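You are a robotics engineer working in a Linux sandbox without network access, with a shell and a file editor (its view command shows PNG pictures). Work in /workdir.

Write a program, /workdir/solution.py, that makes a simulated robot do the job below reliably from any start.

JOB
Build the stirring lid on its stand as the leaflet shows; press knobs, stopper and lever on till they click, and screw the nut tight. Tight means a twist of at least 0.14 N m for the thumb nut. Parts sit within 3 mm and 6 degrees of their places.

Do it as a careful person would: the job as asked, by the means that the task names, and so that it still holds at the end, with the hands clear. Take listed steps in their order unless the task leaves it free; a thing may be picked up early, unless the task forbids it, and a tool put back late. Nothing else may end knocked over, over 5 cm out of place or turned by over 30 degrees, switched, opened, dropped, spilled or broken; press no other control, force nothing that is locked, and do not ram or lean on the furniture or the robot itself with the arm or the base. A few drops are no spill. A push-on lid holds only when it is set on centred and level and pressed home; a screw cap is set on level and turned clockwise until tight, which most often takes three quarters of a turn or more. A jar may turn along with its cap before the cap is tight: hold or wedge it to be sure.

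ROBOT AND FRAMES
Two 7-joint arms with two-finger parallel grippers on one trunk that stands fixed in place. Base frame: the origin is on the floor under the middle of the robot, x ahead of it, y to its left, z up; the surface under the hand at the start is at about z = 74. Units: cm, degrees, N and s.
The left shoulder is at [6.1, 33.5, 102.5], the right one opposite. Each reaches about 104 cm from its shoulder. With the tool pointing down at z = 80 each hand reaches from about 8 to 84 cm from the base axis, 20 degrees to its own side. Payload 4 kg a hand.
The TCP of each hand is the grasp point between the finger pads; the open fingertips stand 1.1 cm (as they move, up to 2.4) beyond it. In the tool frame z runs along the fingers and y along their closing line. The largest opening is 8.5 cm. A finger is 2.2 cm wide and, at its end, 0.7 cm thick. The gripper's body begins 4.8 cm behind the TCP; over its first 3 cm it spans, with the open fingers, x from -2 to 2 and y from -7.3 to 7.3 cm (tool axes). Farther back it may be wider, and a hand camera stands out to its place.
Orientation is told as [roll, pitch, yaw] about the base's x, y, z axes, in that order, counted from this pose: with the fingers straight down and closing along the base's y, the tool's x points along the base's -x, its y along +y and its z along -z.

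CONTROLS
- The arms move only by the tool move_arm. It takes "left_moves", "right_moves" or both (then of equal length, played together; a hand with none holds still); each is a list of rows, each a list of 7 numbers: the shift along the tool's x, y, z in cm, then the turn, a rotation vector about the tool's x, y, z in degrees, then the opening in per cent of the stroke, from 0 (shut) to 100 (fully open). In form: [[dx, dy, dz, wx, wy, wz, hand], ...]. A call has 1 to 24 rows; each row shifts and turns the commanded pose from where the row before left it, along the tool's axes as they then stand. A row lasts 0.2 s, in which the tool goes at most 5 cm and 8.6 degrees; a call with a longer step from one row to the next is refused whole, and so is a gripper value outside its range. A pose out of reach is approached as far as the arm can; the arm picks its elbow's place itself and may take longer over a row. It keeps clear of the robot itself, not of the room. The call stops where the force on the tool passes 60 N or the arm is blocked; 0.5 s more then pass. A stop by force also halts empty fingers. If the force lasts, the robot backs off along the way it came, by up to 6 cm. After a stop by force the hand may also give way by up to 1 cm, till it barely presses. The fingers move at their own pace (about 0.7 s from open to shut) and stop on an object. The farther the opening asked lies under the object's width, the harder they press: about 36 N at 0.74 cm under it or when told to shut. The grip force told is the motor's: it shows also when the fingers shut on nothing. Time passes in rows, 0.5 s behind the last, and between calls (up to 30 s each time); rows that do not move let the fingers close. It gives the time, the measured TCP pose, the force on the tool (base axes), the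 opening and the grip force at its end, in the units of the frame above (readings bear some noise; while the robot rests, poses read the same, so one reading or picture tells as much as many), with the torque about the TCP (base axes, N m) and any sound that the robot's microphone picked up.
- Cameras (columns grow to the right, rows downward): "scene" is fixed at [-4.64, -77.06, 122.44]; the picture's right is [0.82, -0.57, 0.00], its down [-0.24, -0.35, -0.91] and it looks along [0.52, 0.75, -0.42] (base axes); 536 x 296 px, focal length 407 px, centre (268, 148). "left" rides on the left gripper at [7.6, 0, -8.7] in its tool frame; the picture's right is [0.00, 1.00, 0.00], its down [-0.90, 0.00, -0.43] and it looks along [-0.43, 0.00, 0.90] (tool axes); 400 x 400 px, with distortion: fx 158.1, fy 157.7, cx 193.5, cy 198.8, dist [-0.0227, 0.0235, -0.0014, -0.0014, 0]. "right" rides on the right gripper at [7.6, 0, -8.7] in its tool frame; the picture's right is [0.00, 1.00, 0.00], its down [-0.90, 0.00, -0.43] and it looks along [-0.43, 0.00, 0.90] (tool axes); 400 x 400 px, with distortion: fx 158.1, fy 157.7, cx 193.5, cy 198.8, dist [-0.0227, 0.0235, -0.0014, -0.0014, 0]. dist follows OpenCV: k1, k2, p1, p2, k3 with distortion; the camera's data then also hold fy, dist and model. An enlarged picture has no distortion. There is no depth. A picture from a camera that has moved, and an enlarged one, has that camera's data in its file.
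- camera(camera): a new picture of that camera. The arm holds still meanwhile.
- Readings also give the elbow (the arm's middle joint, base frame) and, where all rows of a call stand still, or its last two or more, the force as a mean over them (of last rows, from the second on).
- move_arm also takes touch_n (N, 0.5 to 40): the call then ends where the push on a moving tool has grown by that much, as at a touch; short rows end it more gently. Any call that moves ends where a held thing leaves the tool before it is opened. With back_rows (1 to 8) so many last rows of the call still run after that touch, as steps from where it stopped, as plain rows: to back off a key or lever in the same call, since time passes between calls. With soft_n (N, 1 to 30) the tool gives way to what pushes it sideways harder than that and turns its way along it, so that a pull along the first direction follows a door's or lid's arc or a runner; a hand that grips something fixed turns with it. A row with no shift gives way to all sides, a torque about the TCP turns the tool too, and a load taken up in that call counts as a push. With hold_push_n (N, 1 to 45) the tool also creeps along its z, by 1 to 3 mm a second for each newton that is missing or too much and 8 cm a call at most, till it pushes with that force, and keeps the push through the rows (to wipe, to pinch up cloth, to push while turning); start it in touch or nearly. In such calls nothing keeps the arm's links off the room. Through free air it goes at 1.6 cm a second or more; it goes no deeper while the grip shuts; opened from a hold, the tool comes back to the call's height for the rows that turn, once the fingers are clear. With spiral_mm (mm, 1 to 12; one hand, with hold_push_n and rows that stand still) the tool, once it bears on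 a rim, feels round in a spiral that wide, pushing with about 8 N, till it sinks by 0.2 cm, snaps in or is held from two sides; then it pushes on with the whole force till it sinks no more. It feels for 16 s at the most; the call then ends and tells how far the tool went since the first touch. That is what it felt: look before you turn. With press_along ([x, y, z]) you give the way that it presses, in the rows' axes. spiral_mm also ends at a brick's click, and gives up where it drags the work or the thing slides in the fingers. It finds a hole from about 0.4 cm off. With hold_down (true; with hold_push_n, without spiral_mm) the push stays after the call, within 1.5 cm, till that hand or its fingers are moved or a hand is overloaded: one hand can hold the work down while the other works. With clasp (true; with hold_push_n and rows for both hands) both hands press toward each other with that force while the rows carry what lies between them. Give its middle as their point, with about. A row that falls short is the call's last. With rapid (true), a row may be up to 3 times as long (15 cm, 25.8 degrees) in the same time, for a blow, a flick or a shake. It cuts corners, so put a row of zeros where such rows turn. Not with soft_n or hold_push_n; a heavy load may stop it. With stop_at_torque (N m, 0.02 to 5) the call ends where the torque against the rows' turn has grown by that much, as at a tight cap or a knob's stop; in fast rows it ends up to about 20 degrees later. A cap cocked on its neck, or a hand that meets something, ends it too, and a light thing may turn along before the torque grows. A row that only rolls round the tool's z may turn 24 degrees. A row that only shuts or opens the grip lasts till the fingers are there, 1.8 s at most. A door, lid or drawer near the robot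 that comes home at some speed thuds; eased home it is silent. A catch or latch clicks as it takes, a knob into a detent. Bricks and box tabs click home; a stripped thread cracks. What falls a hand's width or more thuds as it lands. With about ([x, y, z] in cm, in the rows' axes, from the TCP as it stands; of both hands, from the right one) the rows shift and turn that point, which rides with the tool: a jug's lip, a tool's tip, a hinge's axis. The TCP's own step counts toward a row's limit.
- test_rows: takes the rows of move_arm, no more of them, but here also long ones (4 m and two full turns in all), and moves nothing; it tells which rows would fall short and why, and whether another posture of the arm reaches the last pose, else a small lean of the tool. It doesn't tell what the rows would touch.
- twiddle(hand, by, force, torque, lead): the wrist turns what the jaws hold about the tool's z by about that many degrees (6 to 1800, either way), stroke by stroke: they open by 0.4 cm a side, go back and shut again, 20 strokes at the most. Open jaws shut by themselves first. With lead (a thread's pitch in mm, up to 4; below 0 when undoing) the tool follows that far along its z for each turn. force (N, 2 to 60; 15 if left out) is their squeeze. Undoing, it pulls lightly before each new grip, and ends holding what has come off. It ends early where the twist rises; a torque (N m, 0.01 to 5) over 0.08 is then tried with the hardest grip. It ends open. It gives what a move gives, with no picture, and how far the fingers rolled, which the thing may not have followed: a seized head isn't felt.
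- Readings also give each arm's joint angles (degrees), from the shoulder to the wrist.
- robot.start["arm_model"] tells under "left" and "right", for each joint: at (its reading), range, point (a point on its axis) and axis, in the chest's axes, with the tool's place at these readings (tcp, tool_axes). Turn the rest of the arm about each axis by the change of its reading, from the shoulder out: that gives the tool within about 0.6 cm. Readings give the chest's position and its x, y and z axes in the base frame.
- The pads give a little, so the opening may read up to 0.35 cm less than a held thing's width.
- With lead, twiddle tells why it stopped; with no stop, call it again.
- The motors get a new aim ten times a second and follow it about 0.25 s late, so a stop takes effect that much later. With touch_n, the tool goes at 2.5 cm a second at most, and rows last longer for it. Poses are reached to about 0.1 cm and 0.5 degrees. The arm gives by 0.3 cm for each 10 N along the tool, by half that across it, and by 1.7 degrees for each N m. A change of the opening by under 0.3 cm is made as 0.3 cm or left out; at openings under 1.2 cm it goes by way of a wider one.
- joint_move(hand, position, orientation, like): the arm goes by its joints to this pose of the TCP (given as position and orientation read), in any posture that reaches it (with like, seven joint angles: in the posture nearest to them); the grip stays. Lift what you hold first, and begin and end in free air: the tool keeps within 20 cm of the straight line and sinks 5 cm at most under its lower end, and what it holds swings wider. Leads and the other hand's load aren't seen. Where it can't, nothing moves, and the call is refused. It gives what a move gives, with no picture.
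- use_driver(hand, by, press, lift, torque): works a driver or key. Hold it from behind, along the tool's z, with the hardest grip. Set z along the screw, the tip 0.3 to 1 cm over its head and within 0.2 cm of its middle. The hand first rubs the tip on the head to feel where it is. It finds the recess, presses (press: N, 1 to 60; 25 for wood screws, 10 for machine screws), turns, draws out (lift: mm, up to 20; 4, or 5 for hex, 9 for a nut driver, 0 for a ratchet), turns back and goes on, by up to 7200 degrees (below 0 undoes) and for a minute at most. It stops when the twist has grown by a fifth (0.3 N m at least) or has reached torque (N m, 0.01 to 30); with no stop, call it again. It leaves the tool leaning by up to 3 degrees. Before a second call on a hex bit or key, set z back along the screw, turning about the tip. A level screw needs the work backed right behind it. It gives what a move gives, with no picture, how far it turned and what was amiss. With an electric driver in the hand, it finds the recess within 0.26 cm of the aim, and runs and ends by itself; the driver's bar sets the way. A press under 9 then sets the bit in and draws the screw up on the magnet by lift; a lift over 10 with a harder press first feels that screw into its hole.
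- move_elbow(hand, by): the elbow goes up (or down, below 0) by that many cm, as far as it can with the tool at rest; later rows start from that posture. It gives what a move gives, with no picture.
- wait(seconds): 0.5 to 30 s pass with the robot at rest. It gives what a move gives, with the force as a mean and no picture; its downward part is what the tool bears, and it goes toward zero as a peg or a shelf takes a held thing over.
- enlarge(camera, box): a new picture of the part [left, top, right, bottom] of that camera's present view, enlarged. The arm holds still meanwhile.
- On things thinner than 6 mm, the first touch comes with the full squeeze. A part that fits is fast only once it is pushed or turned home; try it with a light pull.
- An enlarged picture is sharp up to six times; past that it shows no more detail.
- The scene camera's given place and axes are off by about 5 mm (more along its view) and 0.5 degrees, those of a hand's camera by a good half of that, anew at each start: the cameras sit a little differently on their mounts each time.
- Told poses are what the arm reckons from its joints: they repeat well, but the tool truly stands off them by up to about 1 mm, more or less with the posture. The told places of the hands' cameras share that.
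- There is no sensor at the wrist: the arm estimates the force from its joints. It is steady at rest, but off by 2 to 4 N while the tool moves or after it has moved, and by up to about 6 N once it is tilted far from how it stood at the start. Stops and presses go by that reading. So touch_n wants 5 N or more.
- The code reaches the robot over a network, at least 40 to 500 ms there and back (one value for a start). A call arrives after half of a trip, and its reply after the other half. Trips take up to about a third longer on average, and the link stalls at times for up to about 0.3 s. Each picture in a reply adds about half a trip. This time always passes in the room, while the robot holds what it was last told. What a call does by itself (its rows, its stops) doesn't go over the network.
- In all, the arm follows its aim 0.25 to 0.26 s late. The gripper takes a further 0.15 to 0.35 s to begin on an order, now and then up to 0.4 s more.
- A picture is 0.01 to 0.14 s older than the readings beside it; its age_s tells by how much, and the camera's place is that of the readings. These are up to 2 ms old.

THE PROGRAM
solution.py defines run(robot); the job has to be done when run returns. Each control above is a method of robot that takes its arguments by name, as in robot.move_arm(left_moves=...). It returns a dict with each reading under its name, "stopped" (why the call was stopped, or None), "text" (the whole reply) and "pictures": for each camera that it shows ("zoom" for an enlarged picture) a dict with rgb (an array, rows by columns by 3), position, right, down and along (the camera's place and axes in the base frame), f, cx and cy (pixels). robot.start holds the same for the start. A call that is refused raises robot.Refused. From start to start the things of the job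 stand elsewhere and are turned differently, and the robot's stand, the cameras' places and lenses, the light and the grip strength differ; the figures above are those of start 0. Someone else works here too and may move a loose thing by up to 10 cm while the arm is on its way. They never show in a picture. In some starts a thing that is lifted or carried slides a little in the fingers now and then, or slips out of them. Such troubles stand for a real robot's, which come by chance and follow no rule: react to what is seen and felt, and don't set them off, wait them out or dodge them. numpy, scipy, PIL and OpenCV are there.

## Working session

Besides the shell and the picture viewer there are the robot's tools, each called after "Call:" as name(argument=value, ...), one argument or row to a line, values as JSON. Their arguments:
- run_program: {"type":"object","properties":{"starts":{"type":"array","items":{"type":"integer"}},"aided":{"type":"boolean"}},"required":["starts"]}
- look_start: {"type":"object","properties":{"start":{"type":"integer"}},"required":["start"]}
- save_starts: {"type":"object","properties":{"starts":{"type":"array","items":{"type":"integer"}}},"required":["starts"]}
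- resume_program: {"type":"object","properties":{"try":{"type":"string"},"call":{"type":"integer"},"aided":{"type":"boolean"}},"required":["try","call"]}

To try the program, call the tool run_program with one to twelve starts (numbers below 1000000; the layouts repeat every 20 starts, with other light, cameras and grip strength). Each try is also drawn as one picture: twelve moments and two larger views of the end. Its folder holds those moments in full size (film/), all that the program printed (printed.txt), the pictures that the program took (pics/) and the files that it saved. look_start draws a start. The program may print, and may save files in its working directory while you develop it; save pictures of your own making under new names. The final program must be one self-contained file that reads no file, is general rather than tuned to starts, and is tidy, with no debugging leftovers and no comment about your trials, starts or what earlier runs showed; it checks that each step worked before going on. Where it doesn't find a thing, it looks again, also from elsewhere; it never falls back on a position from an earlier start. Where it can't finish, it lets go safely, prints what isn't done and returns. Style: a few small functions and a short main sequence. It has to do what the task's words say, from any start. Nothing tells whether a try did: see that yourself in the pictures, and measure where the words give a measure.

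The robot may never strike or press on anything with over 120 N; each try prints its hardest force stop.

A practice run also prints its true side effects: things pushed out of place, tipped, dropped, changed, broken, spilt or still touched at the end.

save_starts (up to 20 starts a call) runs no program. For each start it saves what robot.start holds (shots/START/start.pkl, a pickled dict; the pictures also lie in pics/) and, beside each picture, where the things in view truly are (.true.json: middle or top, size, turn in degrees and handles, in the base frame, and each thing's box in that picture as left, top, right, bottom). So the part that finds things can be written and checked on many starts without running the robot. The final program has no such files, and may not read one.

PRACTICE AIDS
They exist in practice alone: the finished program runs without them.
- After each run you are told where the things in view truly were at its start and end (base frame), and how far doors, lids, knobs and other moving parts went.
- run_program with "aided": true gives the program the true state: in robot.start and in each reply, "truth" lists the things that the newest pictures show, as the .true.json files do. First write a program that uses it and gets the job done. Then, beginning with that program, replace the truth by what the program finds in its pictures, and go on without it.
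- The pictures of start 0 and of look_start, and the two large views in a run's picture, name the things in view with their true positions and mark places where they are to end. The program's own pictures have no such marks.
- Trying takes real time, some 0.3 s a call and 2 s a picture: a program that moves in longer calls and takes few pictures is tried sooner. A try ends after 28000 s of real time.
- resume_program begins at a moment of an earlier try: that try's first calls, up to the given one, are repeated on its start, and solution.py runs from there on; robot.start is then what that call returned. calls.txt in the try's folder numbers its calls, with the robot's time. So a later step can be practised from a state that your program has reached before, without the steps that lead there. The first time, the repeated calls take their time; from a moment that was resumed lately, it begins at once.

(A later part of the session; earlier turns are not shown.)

```bash
cd /workdir && ls && wc -l src/*.py *.py && cat src/a_geom.py src/b_shape.py src/c_view.py
```

```text
__pycache__
boards.pkl
cal.py
cfg.py
collect.py
collect2.py
dev.py
dev_run.py
ed.py
lib0.py
lidm.py
meas.py
mounts.pkl
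pics
runs
shots
show.py
solution.py
src
start0
stitch.py
t1.py
t2.py
t3.py
t4.py
t5.py
truths.py
v
    95 src/a_geom.py
   124 src/b_shape.py
   210 src/c_view.py
   166 src/d_arm.py
   182 src/e_parts.py
    80 src/f_find.py
   139 src/g_move.py
   189 src/h_survey.py
   124 src/i_plan.py
   130 src/j_work.py
    23 cal.py
     3 cfg.py
    68 collect.py
    47 collect2.py
   139 dev.py
    61 dev_run.py
     5 ed.py
    26 lib0.py
    19 lidm.py
    56 meas.py
    13 show.py
     2 solution.py
    26 stitch.py
    10 t1.py
    22 t2.py
    20 t3.py
    20 t4.py
    17 t5.py
    11 truths.py
  2027 total
"""Builds the stirring lid on its stand, step by step as the leaflet shows.

Every part is found in the hand cameras by matching its shape, is stood upright where need be, is
measured again in the fingers, is set in its place by feel, and is looked at once more when let go.
Lengths are in cm, angles in degrees, and poses are 4 x 4 matrices in the base frame.
"""
import collections
import functools
import itertools

import cv2
import numpy as np
from scipy.spatial import ConvexHull
from scipy.spatial.transform import Rotation

X, Y, Z = np.eye(3)
IDENTITY = np.eye(4)


class Trouble(Exception):
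    """A step did not work as it should."""


# ------------------------------------------------------------------------------------------ poses

def shift(x=0.0, y=0.0, z=0.0):
    return placed(IDENTITY, (x, y, z))


def turn(axis, degrees=1.0):
    pose = IDENTITY.copy()
    pose[:3, :3] = cv2.Rodrigues(np.radians(degrees) * np.asarray(axis, float))[0]
    return pose


def frame(x, y, z, origin):
    pose = np.eye(4)
    pose[:3] = np.column_stack([x, y, z, origin])
    return pose


def inverse(pose):
    back = pose.T.copy()
    back[:3, 3], back[3, :3] = -pose[:3, 3] @ pose[:3, :3], 0
    return back


def apply(pose, points):
    return np.asarray(points, float) @ pose[:3, :3].T + pose[:3, 3]


def placed(pose, origin):
    """The same orientation at another place."""
    pose = pose.copy()
    pose[:3, 3] = origin
    return pose


def unit(vector):
    return vector / np.maximum(np.linalg.norm(vector, axis=-1, keepdims=True), 1e-12)


def angle(a, b):
    return np.degrees(np.arccos(np.clip(unit(a) @ unit(b), -1, 1)))


def swing(a, b):
    """The least turn that takes direction a to direction b."""
    axis = np.cross(a, b)
    if np.linalg.norm(axis) < 1e-9:
        axis = np.cross(a, [0.3, 0.5, 0.8])
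    return turn(unit(axis), angle(a, b))


def difference(a, b):
    """Shift and rotation vector from pose a to pose b, in the axes of a."""
    step = inverse(a) @ b
    return np.r_[step[:3, 3], Rotation.from_matrix(step[:3, :3]).as_rotvec(degrees=True)]


def stepped(pose, step):
    return pose @ placed(turn(step[3:]), step[:3])


def distance(a, b):
    return np.linalg.norm(a[:3, 3] - b[:3, 3])


def heading(vector):
    return np.degrees(np.arctan2(vector[1], vector[0]))


def wrapped(degrees, period=360.0):
    return (degrees + period / 2) % period - period / 2


# ----------------------------------------------------------------------------------------- shapes

class Piece:
    """A convex solid of one colour, lofted through counter-clockwise rings from the bottom up."""

    def __init__(self, colour, rings):
        self.colour, self.rings = colour, np.asarray(rings, float)
        self.corners = self.rings.reshape(-1, 3)
        around = np.roll(self.rings, -1, axis=1) - self.rings
        sides = unit(np.cross(around[:-1] + around[1:], np.diff(self.rings, axis=0)))
        cap = np.broadcast_to(unit(np.cross(around[0, 0], around[0, 1])), sides[:1].shape)
        faces = np.concatenate([-cap, sides, cap])
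        normals = np.vstack([-cap[0, :1], sides.reshape(-1, 3), cap[0, :1]])
        anchors = np.vstack([self.rings[0, :1], self.rings[:-1].reshape(-1, 3), self.rings[-1, :1]])
        self.planes = np.column_stack([normals, (normals * anchors).sum(axis=1)])
        level = np.concatenate([self.rings, around, faces[:-1], faces[1:]], axis=2)
        rising = np.concatenate([self.rings[:-1], np.diff(self.rings, axis=0), np.roll(sides, 1, axis=1), sides], axis=2)
        self.edges = np.concatenate([level, rising]).reshape(-1, 4, 3)

    def holds(self, points, margin=0.0):
        return (points @ self.planes[:, :3].T < self.planes[:, 3] + margin).all(axis=-1)

    def moved(self, pose):
        return Piece(self.colour, apply(pose, self.rings))


def lathe(colour, *profile, at=(0, 0), sides=32):
    """A solid of revolution through (radius, height) pairs."""
    around = np.linspace(0, 2 * np.pi, sides, endpoint=False)
    return Piece(colour, [np.column_stack([at[0] + radius * np.cos(around), at[1] + radius * np.sin(around),
                                           np.full(sides, height)]) for radius, height in profile])


def rod(colour, radius, bottom, top, at=(0, 0), sides=32):
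    return lathe(colour, (radius, bottom), (radius, top), at=at, sides=sides)


def prism(colour, outline, bottom, top):
    return Piece(colour, [[(*corner, height) for corner in outline] for height in (bottom, top)])


def block(colour, xs, ys, zs, bevel=0.0):
    (left, right), (near, far), (bottom, top) = sorted(xs), sorted(ys), zs
    levels = [(bevel, bottom), (0, bottom + bevel), (0, top - bevel), (bevel, top)] if bevel else [(0, bottom), (0, top)]
    return Piece(colour, [[(left + cut, near + cut, z), (right - cut, near + cut, z),
                           (right - cut, far - cut, z), (left + cut, far - cut, z)] for cut, z in levels])


def beam(colour, start, end, width, bottom, top):
    start, end = np.array(start, float), np.array(end, float)
    across = unit(end - start)[::-1] * [-1, 1] * width / 2
    return prism(colour, [start - across, end - across, end + across, start + across], bottom, top)


def hoop(colour, inner, outer, bottom, top, sides=24):
    rays = [np.array([np.cos(a), np.sin(a)]) for a in np.linspace(0, 2 * np.pi, sides + 1)]
    return [prism(colour, [inner * a, outer * a, outer * b, inner * b], bottom, top) for a, b in zip(rays, rays[1:])]


class Shape:
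    """A rigid thing made of convex pieces, with points spread along the edges of the coloured ones."""

    def __init__(self, pieces, spacing=0.15, creases=True, sheen=0.0):
        self.pieces, self.creases, self.sheen = pieces, creases, sheen
        self.corners = np.vstack([piece.corners for piece in pieces])
        self.middle = (self.corners.min(axis=0) + self.corners.max(axis=0)) / 2
        self.radius = np.linalg.norm(self.corners - self.middle, axis=1).max()
        self.planes = np.vstack([piece.planes for piece in pieces])
        self.first_plane = np.cumsum([0] + [len(piece.planes) for piece in pieces[:-1]])
        self.first_corner = np.cumsum([0] + [len(piece.corners) for piece in pieces[:-1]])
        self.colours = np.array([piece.colour for piece in pieces])
        edges = np.vstack([piece.edges for piece in pieces])
        owners = np.repeat(self.colours, [len(piece.edges) for piece in pieces])
        counts = np.maximum(np.round(np.linalg.norm(edges[:, 1], axis=1) / spacing), 1).astype(int) * (owners != "")
        along = np.concatenate([(np.arange(count) + 0.5) / max(count, 1) for count in counts])
        edges = np.repeat(edges, counts, axis=0)
        self.points = edges[:, 0] + along[:, None] * edges[:, 1]
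        self.tangents, self.faces = unit(edges[:, 1]), edges[:, 2:]
        self.sharp = (self.faces[:, 0] * self.faces[:, 1]).sum(axis=1) < 0.6
        self.point_colours = np.repeat(owners, counts)

    def entries(self, eye, points):
        """How far toward each point a ray from the eye enters each piece (1 is at the point)."""
        rate = (points - eye) @ self.planes[:, :3].T
        with np.errstate(divide="ignore", invalid="ignore"):
            cross = (self.planes[:, 3] - self.planes[:, :3] @ eye) / rate
        enter = np.maximum.reduceat(np.where(rate < 0, cross, 0), self.first_plane, axis=1)
        leave = np.minimum.reduceat(np.where(rate >= 0, cross, np.inf), self.first_plane, axis=1)
        return np.where(leave > enter, enter, np.inf)

    def outline(self, eye):
        """The edge points seen from the eye, the way out across each, and whether it bounds or creases a colour."""
        sight = unit(self.points - eye)
        facing = -(self.faces * sight[:, None]).sum(axis=2)
        shown = facing > self.sheen * self.sharp[:, None]
        index = np.flatnonzero((shown[:, 0] != shown[:, 1]) | (shown[:, 0] & self.sharp & (facing.min(axis=1) > 0.1)))
        facing, shown, faces = facing[index], shown[index], self.faces[index]
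        folded = facing.min(axis=1) > 0
        outward = unit(np.cross(sight[index], self.tangents[index]))
        outward *= np.where((outward * faces[np.arange(len(index)), facing.argmin(axis=1)]).sum(axis=1) < 0, -1, 1)[:, None]
        entries = self.entries(eye, self.points[index] + 0.04 * np.where(folded[:, None], faces.sum(axis=1), outward))
        gap = (entries.min(axis=1) - 1) * np.linalg.norm(self.points[index] - eye, axis=1)
        on_itself = np.isfinite(gap) & ~folded & (self.colours[entries.argmin(axis=1)] == self.point_colours[index])
        bounds, creases = ~shown.all(axis=1) & ~on_itself, (folded | on_itself) & self.creases
        clear = (gap > 0.25 * ~folded) & (bounds | creases)
        return index[clear], outward[clear], bounds[clear], creases[clear]


def fingertip(width):
    """How far the fingertips stand beyond the TCP at an opening."""
    return np.sqrt(5.715 ** 2 - (width / 2 - 0.55) ** 2) - 3.266


@functools.cache
def fingers(width):
    """The fingers in the tool frame: two pads with rounded ends, each with a wider part behind it."""
    arc = np.radians(np.arange(0, 91, 18))
    corner = np.column_stack([0.6 + 0.5 * np.cos(arc), 0.5 * np.sin(arc) - 0.5])
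    pad = prism("dark", [(1.1, -3.75), *corner, *corner[::-1] * [-1, 1], (-1.1, -3.75)], -0.65, 0)
    back = Piece("", [block("", (-1.1, 1.1), (-5.0, -0.9), (-1.4, 0)).rings[0],
                      block("", (-0.75, 0.75), (-5.0, -0.3), (-0.65, 0)).rings[0]])
    sides = [turn(Z, yaw) @ shift(0, width / 2, fingertip(width)) @ turn(X, 90) for yaw in (0, 180)]
    return Shape([piece.moved(side) for side in sides for piece in (pad, back)], 0.1, creases=False)

# ----------------------------------------------------------------------------------------- seeing

def ramp(value, none, full):
    return np.clip((value - none) / (full - none), 0, 1)


def tint(name, red, blue, light):
    """How much pixels look like a colour, from log(red / green), log(blue / green) and relative brightness."""
    warmth = red - blue
    if name == "blue":
        return ramp(-warmth, 0.35, 0.7)
    if name == "green":
        return ramp(-red, 0.1, 0.35) * ramp(-blue, 0.0, 0.2)
    if name == "red":
        return ramp(red + blue, 0.15, 0.5) * ramp(red, 0.3, 0.55)
    if name == "orange":
        return ramp(warmth, 0.85, 1.2) * ramp(red, 0.25, 0.4) * ramp(-blue, 0.3, 0.55)
    if name in ("yellow", "gold coil"):
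        return ramp(-blue - 1.6 * red, 0.05, 0.25) * ramp(red, -0.15, -0.05)
    if name == "wood":
        return ramp(warmth, 0.35, 0.6)
    neutral = ramp(abs(warmth), 0.3, 0.1)
    if name in ("white", "steel coil"):
        return neutral * ramp(light, -1.0, 0.1)
    if name == "slate":
        return ramp(warmth, 0.1, -0.1) * ramp(light, 0.5, 0.2)
    return ramp(warmth, 0.3, 0.05) * ramp(light, 0.1, -0.3)


class View:
    """A picture with the place of its camera."""

    def __init__(self, picture, arm):
        self.rgb = picture["rgb"]
        self.smooth = cv2.GaussianBlur(self.rgb.astype(np.float32), (0, 0), 0.8)
        self.arm, self.tool, self.width = arm, arm.pose, arm.width
        self.told = frame(picture["right"], picture["down"], picture["along"], picture["position"])
        self.focal = picture["f"]
        self.centre = np.array([picture["cx"], picture["cy"]])
        self.tints = {}

    @property
    def camera(self):
        return self.told @ self.arm.mount

    def project(self, points):
        seen = apply(inverse(self.camera), points)
        return self.centre + self.focal * seen[..., :2] / np.maximum(seen[..., 2:], 1e-3)

    def scale(self, point):
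        """Pixels to a cm at a point."""
        return self.focal / max(apply(inverse(self.camera), point)[2], 1.0)

    def ray(self, pixel):
        return self.camera[:3, :3] @ unit(np.r_[pixel - self.centre, self.focal])

    def shows(self, points, blockers=(), through_fingers=False):
        """Which points are in the picture, hidden neither by the fingers nor by the blockers."""
        pixels = self.project(points)
        shown = ((pixels > 4) & (pixels < np.array(self.rgb.shape[1::-1]) - 5)).all(axis=-1)
        eye = self.camera[:3, 3]
        rays = unit(points - eye)
        for shape, pose in [*blockers] + [(fingers(self.width), self.tool)] * (not through_fingers):
            near = shown & (np.linalg.norm(np.cross(rays, apply(pose, shape.middle) - eye), axis=1) < shape.radius)
            if near.any():
                back = inverse(pose)
                shown[near] = shape.entries(apply(back, eye), apply(back, points[near])).min(axis=1) > 0.998
        return shown

    def likeness(self, colour):
        if colour not in self.tints:
            self.tints = dict(list(self.tints.items())[-2:])
            red, green, blue = cv2.split(cv2.log(self.smooth * np.float32(self.arm.balance) + 6))
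            light = (red + green + blue) / 3
            found = tint(colour, red - green, blue - green, light - np.median(light[::4, ::4]))
            if colour.endswith("coil"):
                size = 2 * int(self.focal / 120) + 3
                found = cv2.morphologyEx(found, cv2.MORPH_CLOSE, cv2.getStructuringElement(cv2.MORPH_ELLIPSE, (size, size)))
            self.tints[colour] = cv2.GaussianBlur(found, (0, 0), 0.8)
        return self.tints[colour]


def sample(image, pixels):
    return cv2.remap(image, pixels.astype(np.float32), None, cv2.INTER_LINEAR, borderMode=cv2.BORDER_REPLICATE)


def find_edges(shape, pose, view, reach, blockers=()):
    """Looks across the outline for the picture's edges: model points, pixels, normals and strengths."""
    eye = view.camera[:3, 3]
    index, outward, bounds, creases = shape.outline(apply(inverse(pose), eye))
    points = apply(pose, shape.points[index])
    keep = view.shows(points, blockers, shape is fingers(view.width))
    index, outward, bounds, creases, points = (values[keep] for values in (index, outward, bounds, creases, points))
    pixels = view.project(points)
    if not len(index):
        return np.zeros((0, 3)), pixels, pixels, np.zeros(0)
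    normals = unit(view.project(points + 0.01 * shape.tangents[index] @ pose[:3, :3].T) - pixels)[:, ::-1] * [1, -1]
    normals *= np.sign(((view.project(points + 0.01 * outward @ pose[:3, :3].T) - pixels) * normals).sum(axis=1))[:, None]
    reach = max(reach * view.scale(points.mean(axis=0)), 2.5)
    steps = np.arange(-int(reach) - 4, int(reach) + 5)
    across = pixels[:, None] + steps[:, None] * normals[:, None]
    like = np.zeros(across.shape[:2])
    for colour in set(shape.point_colours[index]):
        mine = shape.point_colours[index] == colour
        like[mine] = sample(view.likeness(colour), across[mine])
    beside = 1.2 * normals[:, None, ::-1] * [1, -1]
    profile = sum(sample(view.smooth, across + side * beside) for side in (-1, 0, 1)) / 3
    slope = np.linalg.norm(profile[:, 4:-2] - profile[:, 2:-4], axis=2)
    drop = np.clip(like[:, :-6] + like[:, 1:-5] - like[:, 5:-1] - like[:, 6:], 0, None) / 2
    drop = drop * bounds[:, None] + 0.45 * np.sqrt(like[:, :-6] * like[:, 6:]) * creases[:, None]
    if shape.point_colours[index[0]].endswith("coil"):
        slope = 60 * np.clip(like[:, 2:-4] - like[:, 4:-2], 0, None)
    score = np.sqrt(slope) * drop * np.exp(-0.5 * (steps[3:-3] / reach) ** 2)
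    peaks = (slope[:, 1:-1] >= slope[:, :-2]) & (slope[:, 1:-1] > slope[:, 2:])
    rows, best = np.arange(len(index)), (score[:, 1:-1] * peaks).argmax(axis=1) + 1
    before, peak, after = (slope[rows, best + side] for side in (-1, 0, 1))
    offset = steps[3:-3][best] + np.clip(0.5 * (before - after) / np.minimum(before - 2 * peak + after, -1e-6), -1, 1)
    strength = ramp(drop[rows, best], 0.05, 0.4) * ramp(peak, 2, 8) * peaks[rows, best - 1]
    return shape.points[index], pixels + offset[:, None] * normals, normals, strength


def settle(misses, weights, tolerances, step, spread):
    """Robust least squares: the step that brings the misses to nothing, held near zero within the spread."""
    for _ in range(4):
        now = misses(step)
        slopes = np.column_stack([(misses(step + 0.01 * way) - now) / 0.01 for way in np.eye(len(step))])
        trust = weights / (1 + (now / tolerances) ** 2) ** 2
        normal = slopes.T @ (trust[:, None] * slopes) + np.diag(spread ** -2.0)
        step = step - np.linalg.solve(normal, slopes.T @ (trust * now) + step / spread ** 2)
    return step


def adjust(sightings, place, spread, reach, blockers=()):
    """Finds the step for which place(step) lays each (shape, view) on the picture's edges, and the share that agrees."""
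    step = np.zeros(len(spread))
    scales = [view.scale(apply(pose, shape.middle)) for (shape, view), pose in zip(sightings, place(step))]

    def misses(step):
        return np.concatenate([((view.project(apply(pose, points)) - pixels) * normals).sum(axis=1)
                               for (_, view), pose, (points, pixels, normals, _) in zip(sightings, place(step), edges)])

    for span in (reach, reach * 0.6, reach * 0.35, 0.1, 0.06):
        edges = [find_edges(shape, pose, view, span, blockers) for (shape, view), pose in zip(sightings, place(step))]
        counts = [len(edge[3]) for edge in edges]
        if sum(counts) < 8:
            return step, 0.0
        strength = np.concatenate([edge[3] for edge in edges])
        tolerances = np.maximum(0.6 * span * np.repeat(scales, counts), 1.0)
        step = settle(misses, strength * 60 / np.maximum(np.repeat(counts, counts), 40), tolerances, step, np.array(spread))
    return step, float(np.mean(strength * (abs(misses(step)) < 1.5 * tolerances)))


FREE = (1.0, 1.0, 1.0, 15.0, 15.0, 15.0)
LEVEL = (1.0, 1.0, 1.0, 0.01, 0.01, 15.0)
SLIDING = (1.0, 1.0, 0.001, 0.01, 0.01, 15.0)


def fit(shape, pose, views, spread=FREE, axes=np.eye(4), reach=0.4, blockers=()):
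    """Moves a shape, within a spread along some axes, onto the pictures; gives the pose and the share that agrees."""
    pivot = placed(axes, apply(pose, shape.middle))
    local = inverse(pivot) @ pose

    def place(step):
        """The arm's own errors let each picture stand off a little by itself."""
        pose = stepped(pivot, step[:6]) @ local
        return [shift(*view.told[:3, :2] @ own) @ pose for view, own in zip(views, step[6:].reshape(-1, 2))]

    play = [0.05 if len(views) > 1 else 0.001] * 2 * len(views)
    step, share = adjust([(shape, view) for view in views], place, [*spread, *play], reach, blockers)
    return stepped(pivot, step[:6]) @ local, share


def patch(shape, view, middle, slack):
    """The map from a picture's pixels to those of a small patch round a thing, the patch's size and its rim."""
    span = 1.3 * shape.radius + 0.4
    density = min(40 / span, 24)
    zoom, half = density / view.scale(middle), int((span + slack) * density)
    return zoom, half - zoom * view.project(middle), 2 * half + 1, max(int(0.3 * density), 2)


def stencil(shape, pose, view, zoom, offset, size, rim):
    """Weights that add up how a colour fills a shape's silhouette, less how it fills the rim round it."""
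    mask = np.zeros((size, size), np.uint8)
    corners = (16 * (zoom * view.project(apply(pose, shape.corners)) + offset)).astype(np.int32)
    for piece, pixels in zip(shape.pieces, np.split(corners, shape.first_corner[1:])):
        if piece.colour == shape.colours[0]:
            cv2.fillConvexPoly(mask, cv2.convexHull(pixels), 1, cv2.LINE_8, 4)
    band = cv2.dilate(mask, cv2.getStructuringElement(cv2.MORPH_ELLIPSE, (2 * rim + 1, 2 * rim + 1))) - mask
    return (mask / max(mask.sum(), 1) - band / max(band.sum(), 1)).astype(np.float32)


def match(shape, turns, middle, views, slack):
    """Slides a shape's silhouettes over the pictures, turn by turn; gives (score, pose) pairs, the best first."""
    frames = [patch(shape, view, middle, 0.0) for view in views]
    wide = [patch(shape, view, middle, slack) for view in views]
    likes = [cv2.warpAffine(view.likeness(shape.colours[0]), np.column_stack([zoom * np.eye(2), offset]), (size, size))
             for view, (zoom, offset, size, _) in zip(views, wide)]
    found = []
    for pose in turns:
        pose = placed(pose, middle - pose[:3, :3] @ shape.middle)
        normal, pull, total = 0.001 * np.eye(3), 0.001 * middle, 0.0
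        for view, like, small in zip(views, likes, frames):
            scores = cv2.matchTemplate(like, stencil(shape, pose, view, *small), cv2.TM_CCORR)
            _, score, _, spot = cv2.minMaxLoc(scores)
            ray = view.ray(view.project(middle) + (np.array(spot) - len(scores) // 2) / small[0])
            across = np.eye(3) - np.outer(ray, ray)
            normal, pull, total = normal + across, pull + across @ view.camera[:3, 3], total + score
        found.append((total / len(views), shift(*(np.linalg.solve(normal, pull) - middle)) @ pose))
    return sorted(found, key=lambda pair: -pair[0])
```

```bash
cd /workdir && cat src/d_arm.py src/e_parts.py
```

```text
# ------------------------------------------------------------------------------------------- arms

STROKE = 8.5
DOWN = np.diag([-1.0, 1.0, -1.0, 1.0])
CAMERA = frame(Y, [-0.9026, 0, -0.4304], [-0.4304, 0, 0.9026], [7.6, 0, -8.7])


class Kinematics:
    """Postures of a seven-joint arm, from the robot's own model of it."""

    def __init__(self, model, chest, outward):
        self.points = np.array(model["point"]) + chest
        self.axes = np.array(model["axis"])
        self.at = np.array(model["at"])
        self.range = np.array(model["range"])
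        self.tool = frame(*model["tool_axes"], np.array(model["tcp"]) + chest)
        self.outward = outward
        straight = self.links(np.zeros(7))
        axes = np.array([link[:3, :3] @ axis for link, axis in zip(straight, self.axes)])
        self.signs = np.sign(np.where(np.arange(7) % 2, axes[:, 1], axes[:, 2]))
        self.straight_tool = (straight[-1] @ self.tool)[:3, :3]
        self.shoulder = np.r_[self.points[0, :2], self.points[1, 2]]
        ends = [self.shoulder, self.points[3], self.points[5], self.tool[:3, 3]]
        self.lengths = np.linalg.norm(np.diff(ends, axis=0), axis=1)

    def links(self, joints):
        moves = [shift(*point) @ turn(unit(axis), change) @ shift(*-point)
                 for point, axis, change in zip(self.points, self.axes, joints - self.at)]
        return list(itertools.accumulate(moves, np.matmul))

    def pose(self, joints):
        return self.links(joints)[-1] @ self.tool

    def follow(self, joints, tool):
        """The posture that an arm comes to when it goes from some joint angles straight to a pose."""
        for _ in range(4):
            now = self.pose(joints)
            rates = np.column_stack([difference(now, self.pose(joints + way)) for way in np.eye(7)])
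            joints = joints + np.linalg.lstsq(rates, difference(now, tool), rcond=0.01)[0]
        return joints

    def postures(self, tool):
        """The elbow-up postures that reach a pose, and how awkward each is."""
        upper, fore, hand = self.lengths
        wrist = tool[:3, 3] - hand * tool[:3, 2]
        span = np.linalg.norm(wrist - self.shoulder)
        if not (1.0 + abs(upper - fore) < span < upper + fore - 1.5 and -25 < wrist[1] * self.outward < 52):
            return np.zeros((0, 7)), np.zeros(0)
        along = unit(wrist - self.shoulder)
        side = unit(np.cross(Z, along))
        foot = (span ** 2 + upper ** 2 - fore ** 2) / (2 * span)
        swivel = np.arange(-30.0, 51.0, 5.0)
        out = (np.outer(np.cos(np.radians(swivel)), np.cross(along, side))
               + np.outer(np.sin(np.radians(swivel)), side * self.outward))
        elbow = foot * along + np.sqrt(upper ** 2 - foot ** 2) * out
        z = unit(elbow)
        y = unit(np.cross(z, span * along - elbow))
        arm = np.stack([np.cross(y, z), y, z], axis=2)
        bend = angle(elbow[0], span * along - elbow[0])
        hand = (arm @ turn(Y, bend)[:3, :3]).transpose(0, 2, 1) @ tool[:3, :3] @ self.straight_tool.T
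        joints = self.signs * np.column_stack([euler_zyz(arm), np.full(len(z), bend), euler_zyz(hand)])
        room = np.minimum(joints - self.range[:, 0], self.range[:, 1] - joints)
        room = np.column_stack([room + [0, 0, 0, 3, 0, 0, 0], abs(joints[:, 5]) - 8])
        cost = (np.clip(1 - room / 25, 0, None) ** 2).sum(axis=1) * 3 + ((swivel - 5) / 40) ** 2
        sideways = (self.shoulder + elbow)[:, 1] * self.outward
        good = (room.min(axis=1) > 7) & (sideways < 50) & (sideways > -8)
        return joints[good], cost[good]


def euler_zyz(turns):
    return np.degrees(np.column_stack([np.arctan2(turns[:, 1, 2], turns[:, 0, 2]),
                                       np.arccos(np.clip(turns[:, 2, 2], -1, 1)),
                                       np.arctan2(turns[:, 2, 1], -turns[:, 2, 0])]))


class Arm:
    """One arm with its gripper and its camera."""

    def __init__(self, robot, side, readings):
        self.robot, self.side, self.readings = robot, side, readings
        self.outward = 1 if side == "left" else -1
        self.kinematics = Kinematics(robot.start["arm_model"][side], robot.start["chest position"], self.outward)
        self.opening = STROKE
        self.mount, self.balance = np.eye(4), np.ones(3)
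        self.held, self.hold, self.gripped = None, None, 0.0
        self.shunned = []

    def reading(self, name):
        return np.array(self.readings[f"{self.side}_{name}"])

    @property
    def pose(self):
        tool = np.eye(4)
        tool[:3, :3] = Rotation.from_euler("xyz", self.reading("orientation"), degrees=True).as_matrix()
        return placed(tool @ DOWN, self.reading("position"))

    @property
    def width(self):
        return float(self.reading("gripper_width"))

    def call(self, name, **arguments):
        reply = getattr(self.robot, name)(**arguments)
        self.readings.update(reply)
        return reply

    def rows(self, steps, **options):
        """Plays steps of the tool; gives the last reply."""
        rows = [[*map(float, step), 100 * self.opening / STROKE] for step in steps]
        for first in range(0, len(rows), 24):
            reply = self.call("move_arm", **{f"{self.side}_moves": rows[first:first + 24]}, **options)
            if reply["stopped"]:
                break
        return reply

    def move(self, *goals, pace=4.0, **options):
        """Goes in straight lines, at most `pace` cm a row, and comes to rest at each goal."""
        steps, now = [], self.pose
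        for goal in goals:
            start, whole = now, difference(now, goal)
            count = int(max(np.linalg.norm(whole[:3]) / pace, np.linalg.norm(whole[3:]) / 8.0)) + 1
            for done in range(1, count + 1):
                after = stepped(start, whole * done / count)
                steps.append(difference(now, after))
                now = after
            steps.append(np.zeros(6))
        return self.rows(steps, **options)

    def grip(self, opening):
        self.opening = float(np.clip(opening, 0, STROKE))
        return self.rows([np.zeros(6)])

    def posture(self, tool):
        """The best posture for a pose and its cost, or None if the pose is out of reach."""
        joints, cost = self.kinematics.postures(tool)
        if not len(joints) or any(distance(tool, pose) < 4 and abs(tool - pose)[:3, :3].max() < 0.3 for pose in self.shunned):
            return None
        cost = cost + (((joints - self.reading("joint angles")) / 200) ** 2).sum(axis=1)
        return joints[cost.argmin()], cost.min()

    def swing_to(self, tool, joints):
        angles = Rotation.from_matrix((tool @ DOWN)[:3, :3]).as_euler("xyz", degrees=True)
        return self.call("joint_move", hand=self.side, position=tool[:3, 3].tolist(),
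                         orientation=angles.tolist(), like=joints.tolist())

    def look(self, point, radius):
        """An enlarged picture of what lies within the radius of a point."""
        seen = apply(inverse(self.pose @ CAMERA @ self.mount), point)
        slope = seen[:2] / seen[2]
        half = np.clip(158 * radius / seen[2] * np.sqrt(1 + slope @ slope), 33, 199)
        middle = np.clip([193.5, 198.8] + 158 * slope, half, 400 - half)
        return View(self.picture(*(middle - half), *(middle + half)), self)

    def panorama(self):
        """One sharp picture of all that lies ahead of the fingers, put together from enlarged ones."""
        whole, focal, centre = np.zeros((800, 1160, 3), np.uint8), 495.0, np.array([580.0, 600.0])
        for left, top in itertools.product((0, 128, 256), (0, 128)):
            tile = self.picture(left, top, left + 136, top + 136)
            zoom = focal / tile["f"]
            onto = np.column_stack([zoom * np.eye(2), centre - zoom * np.array([tile["cx"], tile["cy"]])])
            cv2.warpAffine(tile["rgb"], onto, whole.shape[1::-1], whole, borderMode=cv2.BORDER_TRANSPARENT)
        return View({**tile, "rgb": whole, "f": focal, "cx": centre[0], "cy": centre[1]}, self)

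    def picture(self, *box):
        return self.call("enlarge", camera=self.side, box=[int(round(edge)) for edge in box])["pictures"]["zoom"]



# ------------------------------------------------------------------------------------------ parts

class Kind:
    """What is known of a sort of thing: its shape, its symmetry, how it may lie and where to hold it.

    A grip is (middle, closing axis, width, half sizes of the touched patch); the first is the best.
    `rests` are the tilts in which it lies on a flat top, upright first; `leans` are others it may have.
    `hole` is the radius of a blind hole in its underside, if only that tells its two ends apart.
    """

    def __init__(self, name, shape, spins=1, flips=False, rests=(), leans=(), grips=(), hole=0.0, stands=()):
        self.name, self.shape, self.grips, self.hole = name, shape, grips, hole
        self.round = spins > 4
        self.rests, self.leans = [np.eye(4), *rests], list(leans)
        self.stands = stands or self.rests
        self.flip = shift(z=shape.corners[:, 2].max() + shape.corners[:, 2].min()) @ turn(X, 180)
        self.symmetries = np.array([turn(Z, 360 * spin / spins) @ flip for spin in range(spins)
                                    for flip in [np.eye(4), self.flip][:1 + flips]])


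def turned(name, pieces, width, band, flips=False, hole=0.0, **looks):
    """A round part, held by a band of its side or from end to end."""
    shape = Shape(pieces, 0.1, **looks)
    height, (low, high) = 2 * shape.middle[2], band
    return Kind(name, shape, 24, flips, hole=hole, rests=[turn(Y, tilt) for tilt in (90, 180)[:2 - flips]],
                leans=[turn(Y, tilt) for tilt in (45, 135)[:2 - flips]],
                stands=[turn(Y, tilt) for tilt in ((0, 15, 30, 90) if width > 1.3 * height else (0, 90))],
                grips=[((0, 0, (low + high) / 2), Y, width, (0, 0, (high - low) / 2)),
                       ((0, 0, height / 2), Z, height, (width / 4, width / 4, 0))])


def pin(colour, radius, bottom, top, at=(0, 0)):
    return lathe(colour, (radius, bottom), (radius, top - 0.12), (radius - 0.08, top), at=at, sides=16)


def radial_grips(height, width, half):
    return [((0, 0, height), turn(Z, yaw)[:3, 1], width, (0, 0, half)) for yaw in range(0, 180, 30)]


PAIR = (-1, 1)
SIDES = [turn(X, 90), turn(X, -90), turn(X, 180)]
KNOB_PINS = [(3.0, 3.8), (-3.0, 3.8), (-3.0, -3.8), (3.0, -3.8)]

STAND = Kind("stand", Shape([
    block("slate", (-7.25, 9.75), (-7, 7), (0, 0.8), 0.06), *hoop("white", 5.02, 5.75, 7.98, 8.0),
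    *[block("yellow", (6.4, 7.3), (1.3 * side, 1.8 * side), (8.1, 8.9)) for side in PAIR],
    block("", (6.4, 7.3), (-2, 2), (0.8, 8.1)), rod("", 1.0, 0.8, 2.7, sides=12),
    *[block("", (2.3 * side, 3.3 * side), (-0.8, 0.8), (0.8, 4.0)) for side in PAIR],
    *[rod("", 0.3, 0.8, 7.4, (3.8 * x, 3.8 * y), 8) for x in PAIR for y in PAIR]], 0.4, creases=False))
SMALL_BOARD = Kind("board of small parts", Shape([
    block("wood", (-10.95, 10.95), (-10.95, 10.95), (0, 1.2), 0.05), rod("dark", 0.75, 1.2, 1.95, (3.46, -7.8), 16),
    *[rod("", 0.25, 1.2, 2.05, (-7.53, y), 12) for y in (-7.8, -2.6, 2.6, 7.8)],
    rod("", 0.36, 1.2, 2.4, (-2.03, 2.6), 12), rod("", 0.26, 1.2, 2.25, (-2.03, -2.6), 12),
    block("", (1.96, 4.96), (7.2, 8.4), (1.2, 1.9)), block("", (7.77, 9.15), (-5, -4), (1.2, 2.4))], 0.5, creases=False))
LARGE_BOARD = Kind("board of large parts", Shape([
    block("wood", (-12.7, 12.7), (-11.45, 11.45), (0, 1.2), 0.05), rod("dark", 0.88, 1.2, 3.25, (7.7, -4.97), 16),
    *[block("", (5.0, 10.4), (y - 0.3, y + 0.3), (1.2, 2.0)) for y in (3.45, 8.25)]], 0.5, creases=False))
LEAFLET = Kind("leaflet", Shape([block("white", (0, 0.3), (-21.3, 21.3), (z, z + 2)).moved(turn(Y, 29))
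                                 for z in range(0, 34, 2)], 1.5, creases=False))

PADDLE = Kind("paddle", Shape([
    block("white", (-3.58, 3.58), (-0.15, 0.15), (2.35, 5.2), 0.05), rod("white", 0.6, 2.4, 5.7, sides=16),
    lathe("white", (0.4, 12.6), (0.4, 13.3), (0.3, 13.5), sides=16), rod("", 0.39, 0, 12.7, sides=16)], 0.15, sheen=0.3),
    spins=2, leans=[turn(X, 90)], grips=radial_grips(11.6, 0.8, 1.5))
LID = Kind("lid", Shape([
    rod("white", 5.9, 0.7, 1.3, sides=48), block("white", (5.7, 11.2), (-1.1, 1.1), (0.8, 1.8), 0.1),
    rod("white", 1.1, 1.2, 2.1), rod("white", 0.7, 1.2, 2.1, (0, 3.6), 24), rod("", 4.95, 0, 0.7),
    *[pin("white", 0.3, 1.2, 2.3, at) for at in KNOB_PINS], pin("white", 0.35, 1.2, 2.5, (4.6, 0)),
    pin("white", 0.25, 1.7, 2.8, (9.2, 0)), block("dark", (-5.2, -3.2), (-1, 1), (1.89, 1.9)),
    block("", (-5.7, -2.5), (-1.5, 1.5), (1.2, 1.5)),
    *[block("", (-5.75, -2.45), (1.5 * side, 1.78 * side), (1.2, 2.3)) for side in PAIR],
    *[block("", (1.55 * side - 4.1, 1.75 * side - 4.1), (-1.4, 1.4), (1.2, 2.1)) for side in PAIR]], 0.2),
    grips=radial_grips(1.7, 2.2, 0.4) + [((9.8, 0, 1.3), Y, 2.2, (1.0, 0, 0.4))])
KNOB = turned("knob", [lathe("blue", (0.79, 0.53), (0.79, 1.73), (0.58, 1.95)), rod("blue", 0.755, 0, 0.7)],
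              1.5, (0.2, 1.75), hole=0.33)
STOPPER = turned("stopper", [lathe("white", (0.655, 0.75), (0.655, 2.07), (0.53, 2.18)),
                             lathe("white", (0.29, 0), (0.38, 0.16), (0.38, 0.75))], 1.3, (0.8, 2.05))
SHUTTER = Kind("shutter", Shape([
    block("dark", (-1.5, 1.5), (-1.4, 1.4), (0, 0.3)), block("dark", (-0.83, 0.83), (-0.58, 0.58), (0.2, 1.6)),
    pin("dark", 0.24, 1.5, 2.5)], 0.12), spins=2, leans=[turn(axis, tilt) for axis in (X, Y) for tilt in (60, 120)],
    grips=[((0, 0, 1.0), Y, 1.2, (0.8, 0, 0.55)), ((0, 0, 1.0), X, 1.7, (0, 0.55, 0.55))])
SHORT_SPRING = turned("short spring", [rod("gold coil", 0.46, 0.02, 1.13)], 1.0, (0.05, 1.1), flips=True, creases=False)
LEVER = Kind("lever", Shape([
    rod("red", 0.8, 0, 2.2), pin("red", 0.245, 2.1, 3.0), block("red", (0.5, 2.37), (-0.69, 0.69), (1.21, 2.08), 0.06),
    block("red", (2.25, 5.78), (-0.88, 0.88), (1.84, 2.38), 0.06)], 0.15),
    rests=[turn(Y, 20.3), *SIDES[:2]], leans=SIDES[2:], stands=[turn(Y, 20.3), *SIDES[:2]],
    grips=[((0, 0, 1.2), Y, 1.6, (0, 0, 0.95)), ((2.5, 0, 1.8), X, 6.6, (0, 0.3, 0.5))])
SEAL = turned("seal", [rod("orange", 0.96, 0, 0.8)], 1.9, (0, 0.8), flips=True)
LONG_SPRING = turned("long spring", [rod("steel coil", 0.64, 0.08, 1.72)], 1.4, (0.1, 1.7), flips=True, creases=False)
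LINK = Kind("link frame", Shape([
    *[rod("yellow", 0.66, 0, 0.7, (4.35 * end, 0), 24) for end in PAIR],
    *[beam("yellow", (3.95 * x, 0.41 * y), (2.2 * x, 1.9 * y), 0.38, 0, 0.68) for x in PAIR for y in PAIR],
    *[beam("yellow", (-2.2, 1.9 * y), (2.2, 1.9 * y), 0.38, 0, 0.68) for y in PAIR]], 0.25),
    spins=2, flips=True, leans=SIDES[:1], grips=[((0, 0, 0.35), Y, 4.2, (1.5, 0, 0.35))])
WASHER = turned("washer", [rod("yellow", 1.06, 0, 0.4)], 2.1, (0, 0.4), flips=True, sheen=0.55)
BAR = Kind("drive bar", Shape([
    rod("green", 0.9, 0, 1.0), block("green", (-2.96, 2.96), (-0.37, 0.37), (0.01, 0.99))], 0.15),
    spins=2, flips=True, leans=SIDES[:1],
    grips=[((0, 0, 0.5), Y, 1.8, (0, 0, 0.5)), ((0, 0, 0.5), X, 6.0, (0, 0.35, 0.45))])
NUT = turned("thumb nut", [lathe("dark", (1.19, 0), (1.22, 1.5), (0.85, 1.68))], 2.4, (0.1, 1.5), hole=0.42, sheen=0.55)

FIXTURES = [STAND, SMALL_BOARD, LARGE_BOARD, LEAFLET]
PLAINEST_FIRST = [LID, LINK, PADDLE, LEVER, BAR, KNOB, SEAL, WASHER, SHUTTER, NUT, STOPPER, LONG_SPRING, SHORT_SPRING]

Seat = collections.namedtuple("Seat", "kind base pose lead click", defaults=[False])
SEATS = [
    Seat(PADDLE, STAND, shift(z=0.8), 1.9),
    Seat(LID, STAND, shift(z=7.3), 7.0),
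    *[Seat(KNOB, LID, shift(*at, 1.3), 1.0, click=True) for at in KNOB_PINS],
    Seat(STOPPER, LID, shift(0, 3.6, 1.35), 0.75, click=True),
    Seat(SHUTTER, LID, shift(-4.1, 0, 1.9), 0.4),
    Seat(SHORT_SPRING, LID, shift(9.2, 0, 1.8), 1.0),
    Seat(LEVER, LID, shift(4.6, 0, 1.3), 1.2, click=True),
    Seat(SEAL, LID, shift(z=2.1), 4.9),
    Seat(LONG_SPRING, LID, shift(z=2.9), 4.1),
    Seat(LINK, LID, shift(0.25, 0, 3.5), 0.9),
    Seat(WASHER, LID, shift(z=4.7), 2.3),
    Seat(BAR, LID, shift(z=5.1), 1.9),
    Seat(NUT, LID, shift(z=6.1), 0.9)]


class Thing:
    """A thing on the table and where it was last seen."""

    def __init__(self, kind, pose=None):
        self.kind, self.shape, self.pose = kind, kind.shape, pose
        self.fitted = False

    @property
    def middle(self):
        return apply(self.pose, self.shape.middle)


def hand_boxes(width):
    """Boxes round the gripper in the tool frame: the fingertips, the knuckles, and all that is behind them."""
    half, tip = width / 2, fingertip(width)
    tips = [((-1.1, half, tip - 3.75), (1.1, half + 0.68, tip)), ((-0.8, half, tip - 3.75), (0.8, half + 1.35, tip - 0.45))]
    knuckles = [((-1.95, half + 0.3, tip - 7.0), (1.95, half + 3.3, tip - 3.7))]
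    rest = [((-2.0, 0, -10.0), (2.0, 7.3, -4.5)), ((-5.2, 0, -13.0), (3.8, 3.8, -7.9)), ((3.8, 0, -11.7), (10.2, 2.0, -7.9)),
            ((-4.5, 0, -17.0), (8.3, 4.5, -13.0)), ((-4.7, 0, -37.0), (4.7, 4.7, -17.0))]
    return np.array(tips), np.array(knuckles), np.array(rest)


@functools.cache
def hand_points(width):
    """Points over the surfaces of the fingertips, of the knuckles and of the rest of the hand."""
    def cover(boxes, spacing):
        found = []
        for low, high in boxes:
            axes = [np.linspace(a, b, int((b - a) / spacing) + 2) for a, b in zip(low, high)]
            grid = np.stack(np.meshgrid(*axes), axis=-1).reshape(-1, 3)
            found.append(grid[((grid == low) | (grid == high)).any(axis=1)])
        return np.vstack(found + [points * [1, -1, 1] for points in found])

    return [cover(boxes, spacing) for boxes, spacing in zip(hand_boxes(width), (0.45, 0.9, 2.2))]


class Relief:
    """How high things stand over each spot of the table, as they are and widened by three margins."""

    CORNER, CELL, SIZE = np.array([5.0, -90.0]), 0.1, (1900, 950)
    EXACT, TIGHT, EASY, LOOSE = range(4)

    def __init__(self, things, table):
        exact = np.full(self.SIZE, table, np.float32)
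        pieces = [apply(thing.pose, piece.corners) for thing in things for piece in thing.shape.pieces]
        for corners in sorted(pieces, key=lambda corners: corners[:, 2].max()):
            cells = (16 * (corners[:, :2] - self.CORNER) / self.CELL).astype(np.int32)
            cv2.fillConvexPoly(exact, cv2.convexHull(cells), float(corners[:, 2].max()), cv2.LINE_4, 4)
        discs = [cv2.getStructuringElement(cv2.MORPH_ELLIPSE, (size, size)) for size in (3, 9)]
        self.maps = [exact, *[cv2.dilate(exact, disc) for disc in discs], cv2.dilate(exact, np.ones((23, 23)))]

    def height(self, points, margin):
        cells = np.rint((points[..., :2] - self.CORNER) / self.CELL).astype(int)
        return self.maps[margin][np.clip(cells[..., 1], 0, self.SIZE[0] - 1), np.clip(cells[..., 0], 0, self.SIZE[1] - 1)]

    def gaps(self, tools, points, margin):
        """For each pose of the tool, how far the lowest of its points is above what lies under it."""
        spread = points @ tools[:, :3, :3].transpose(0, 2, 1) + tools[:, None, :3, 3]
        return (spread[..., 2] - self.height(spread, margin)).min(axis=1)
```

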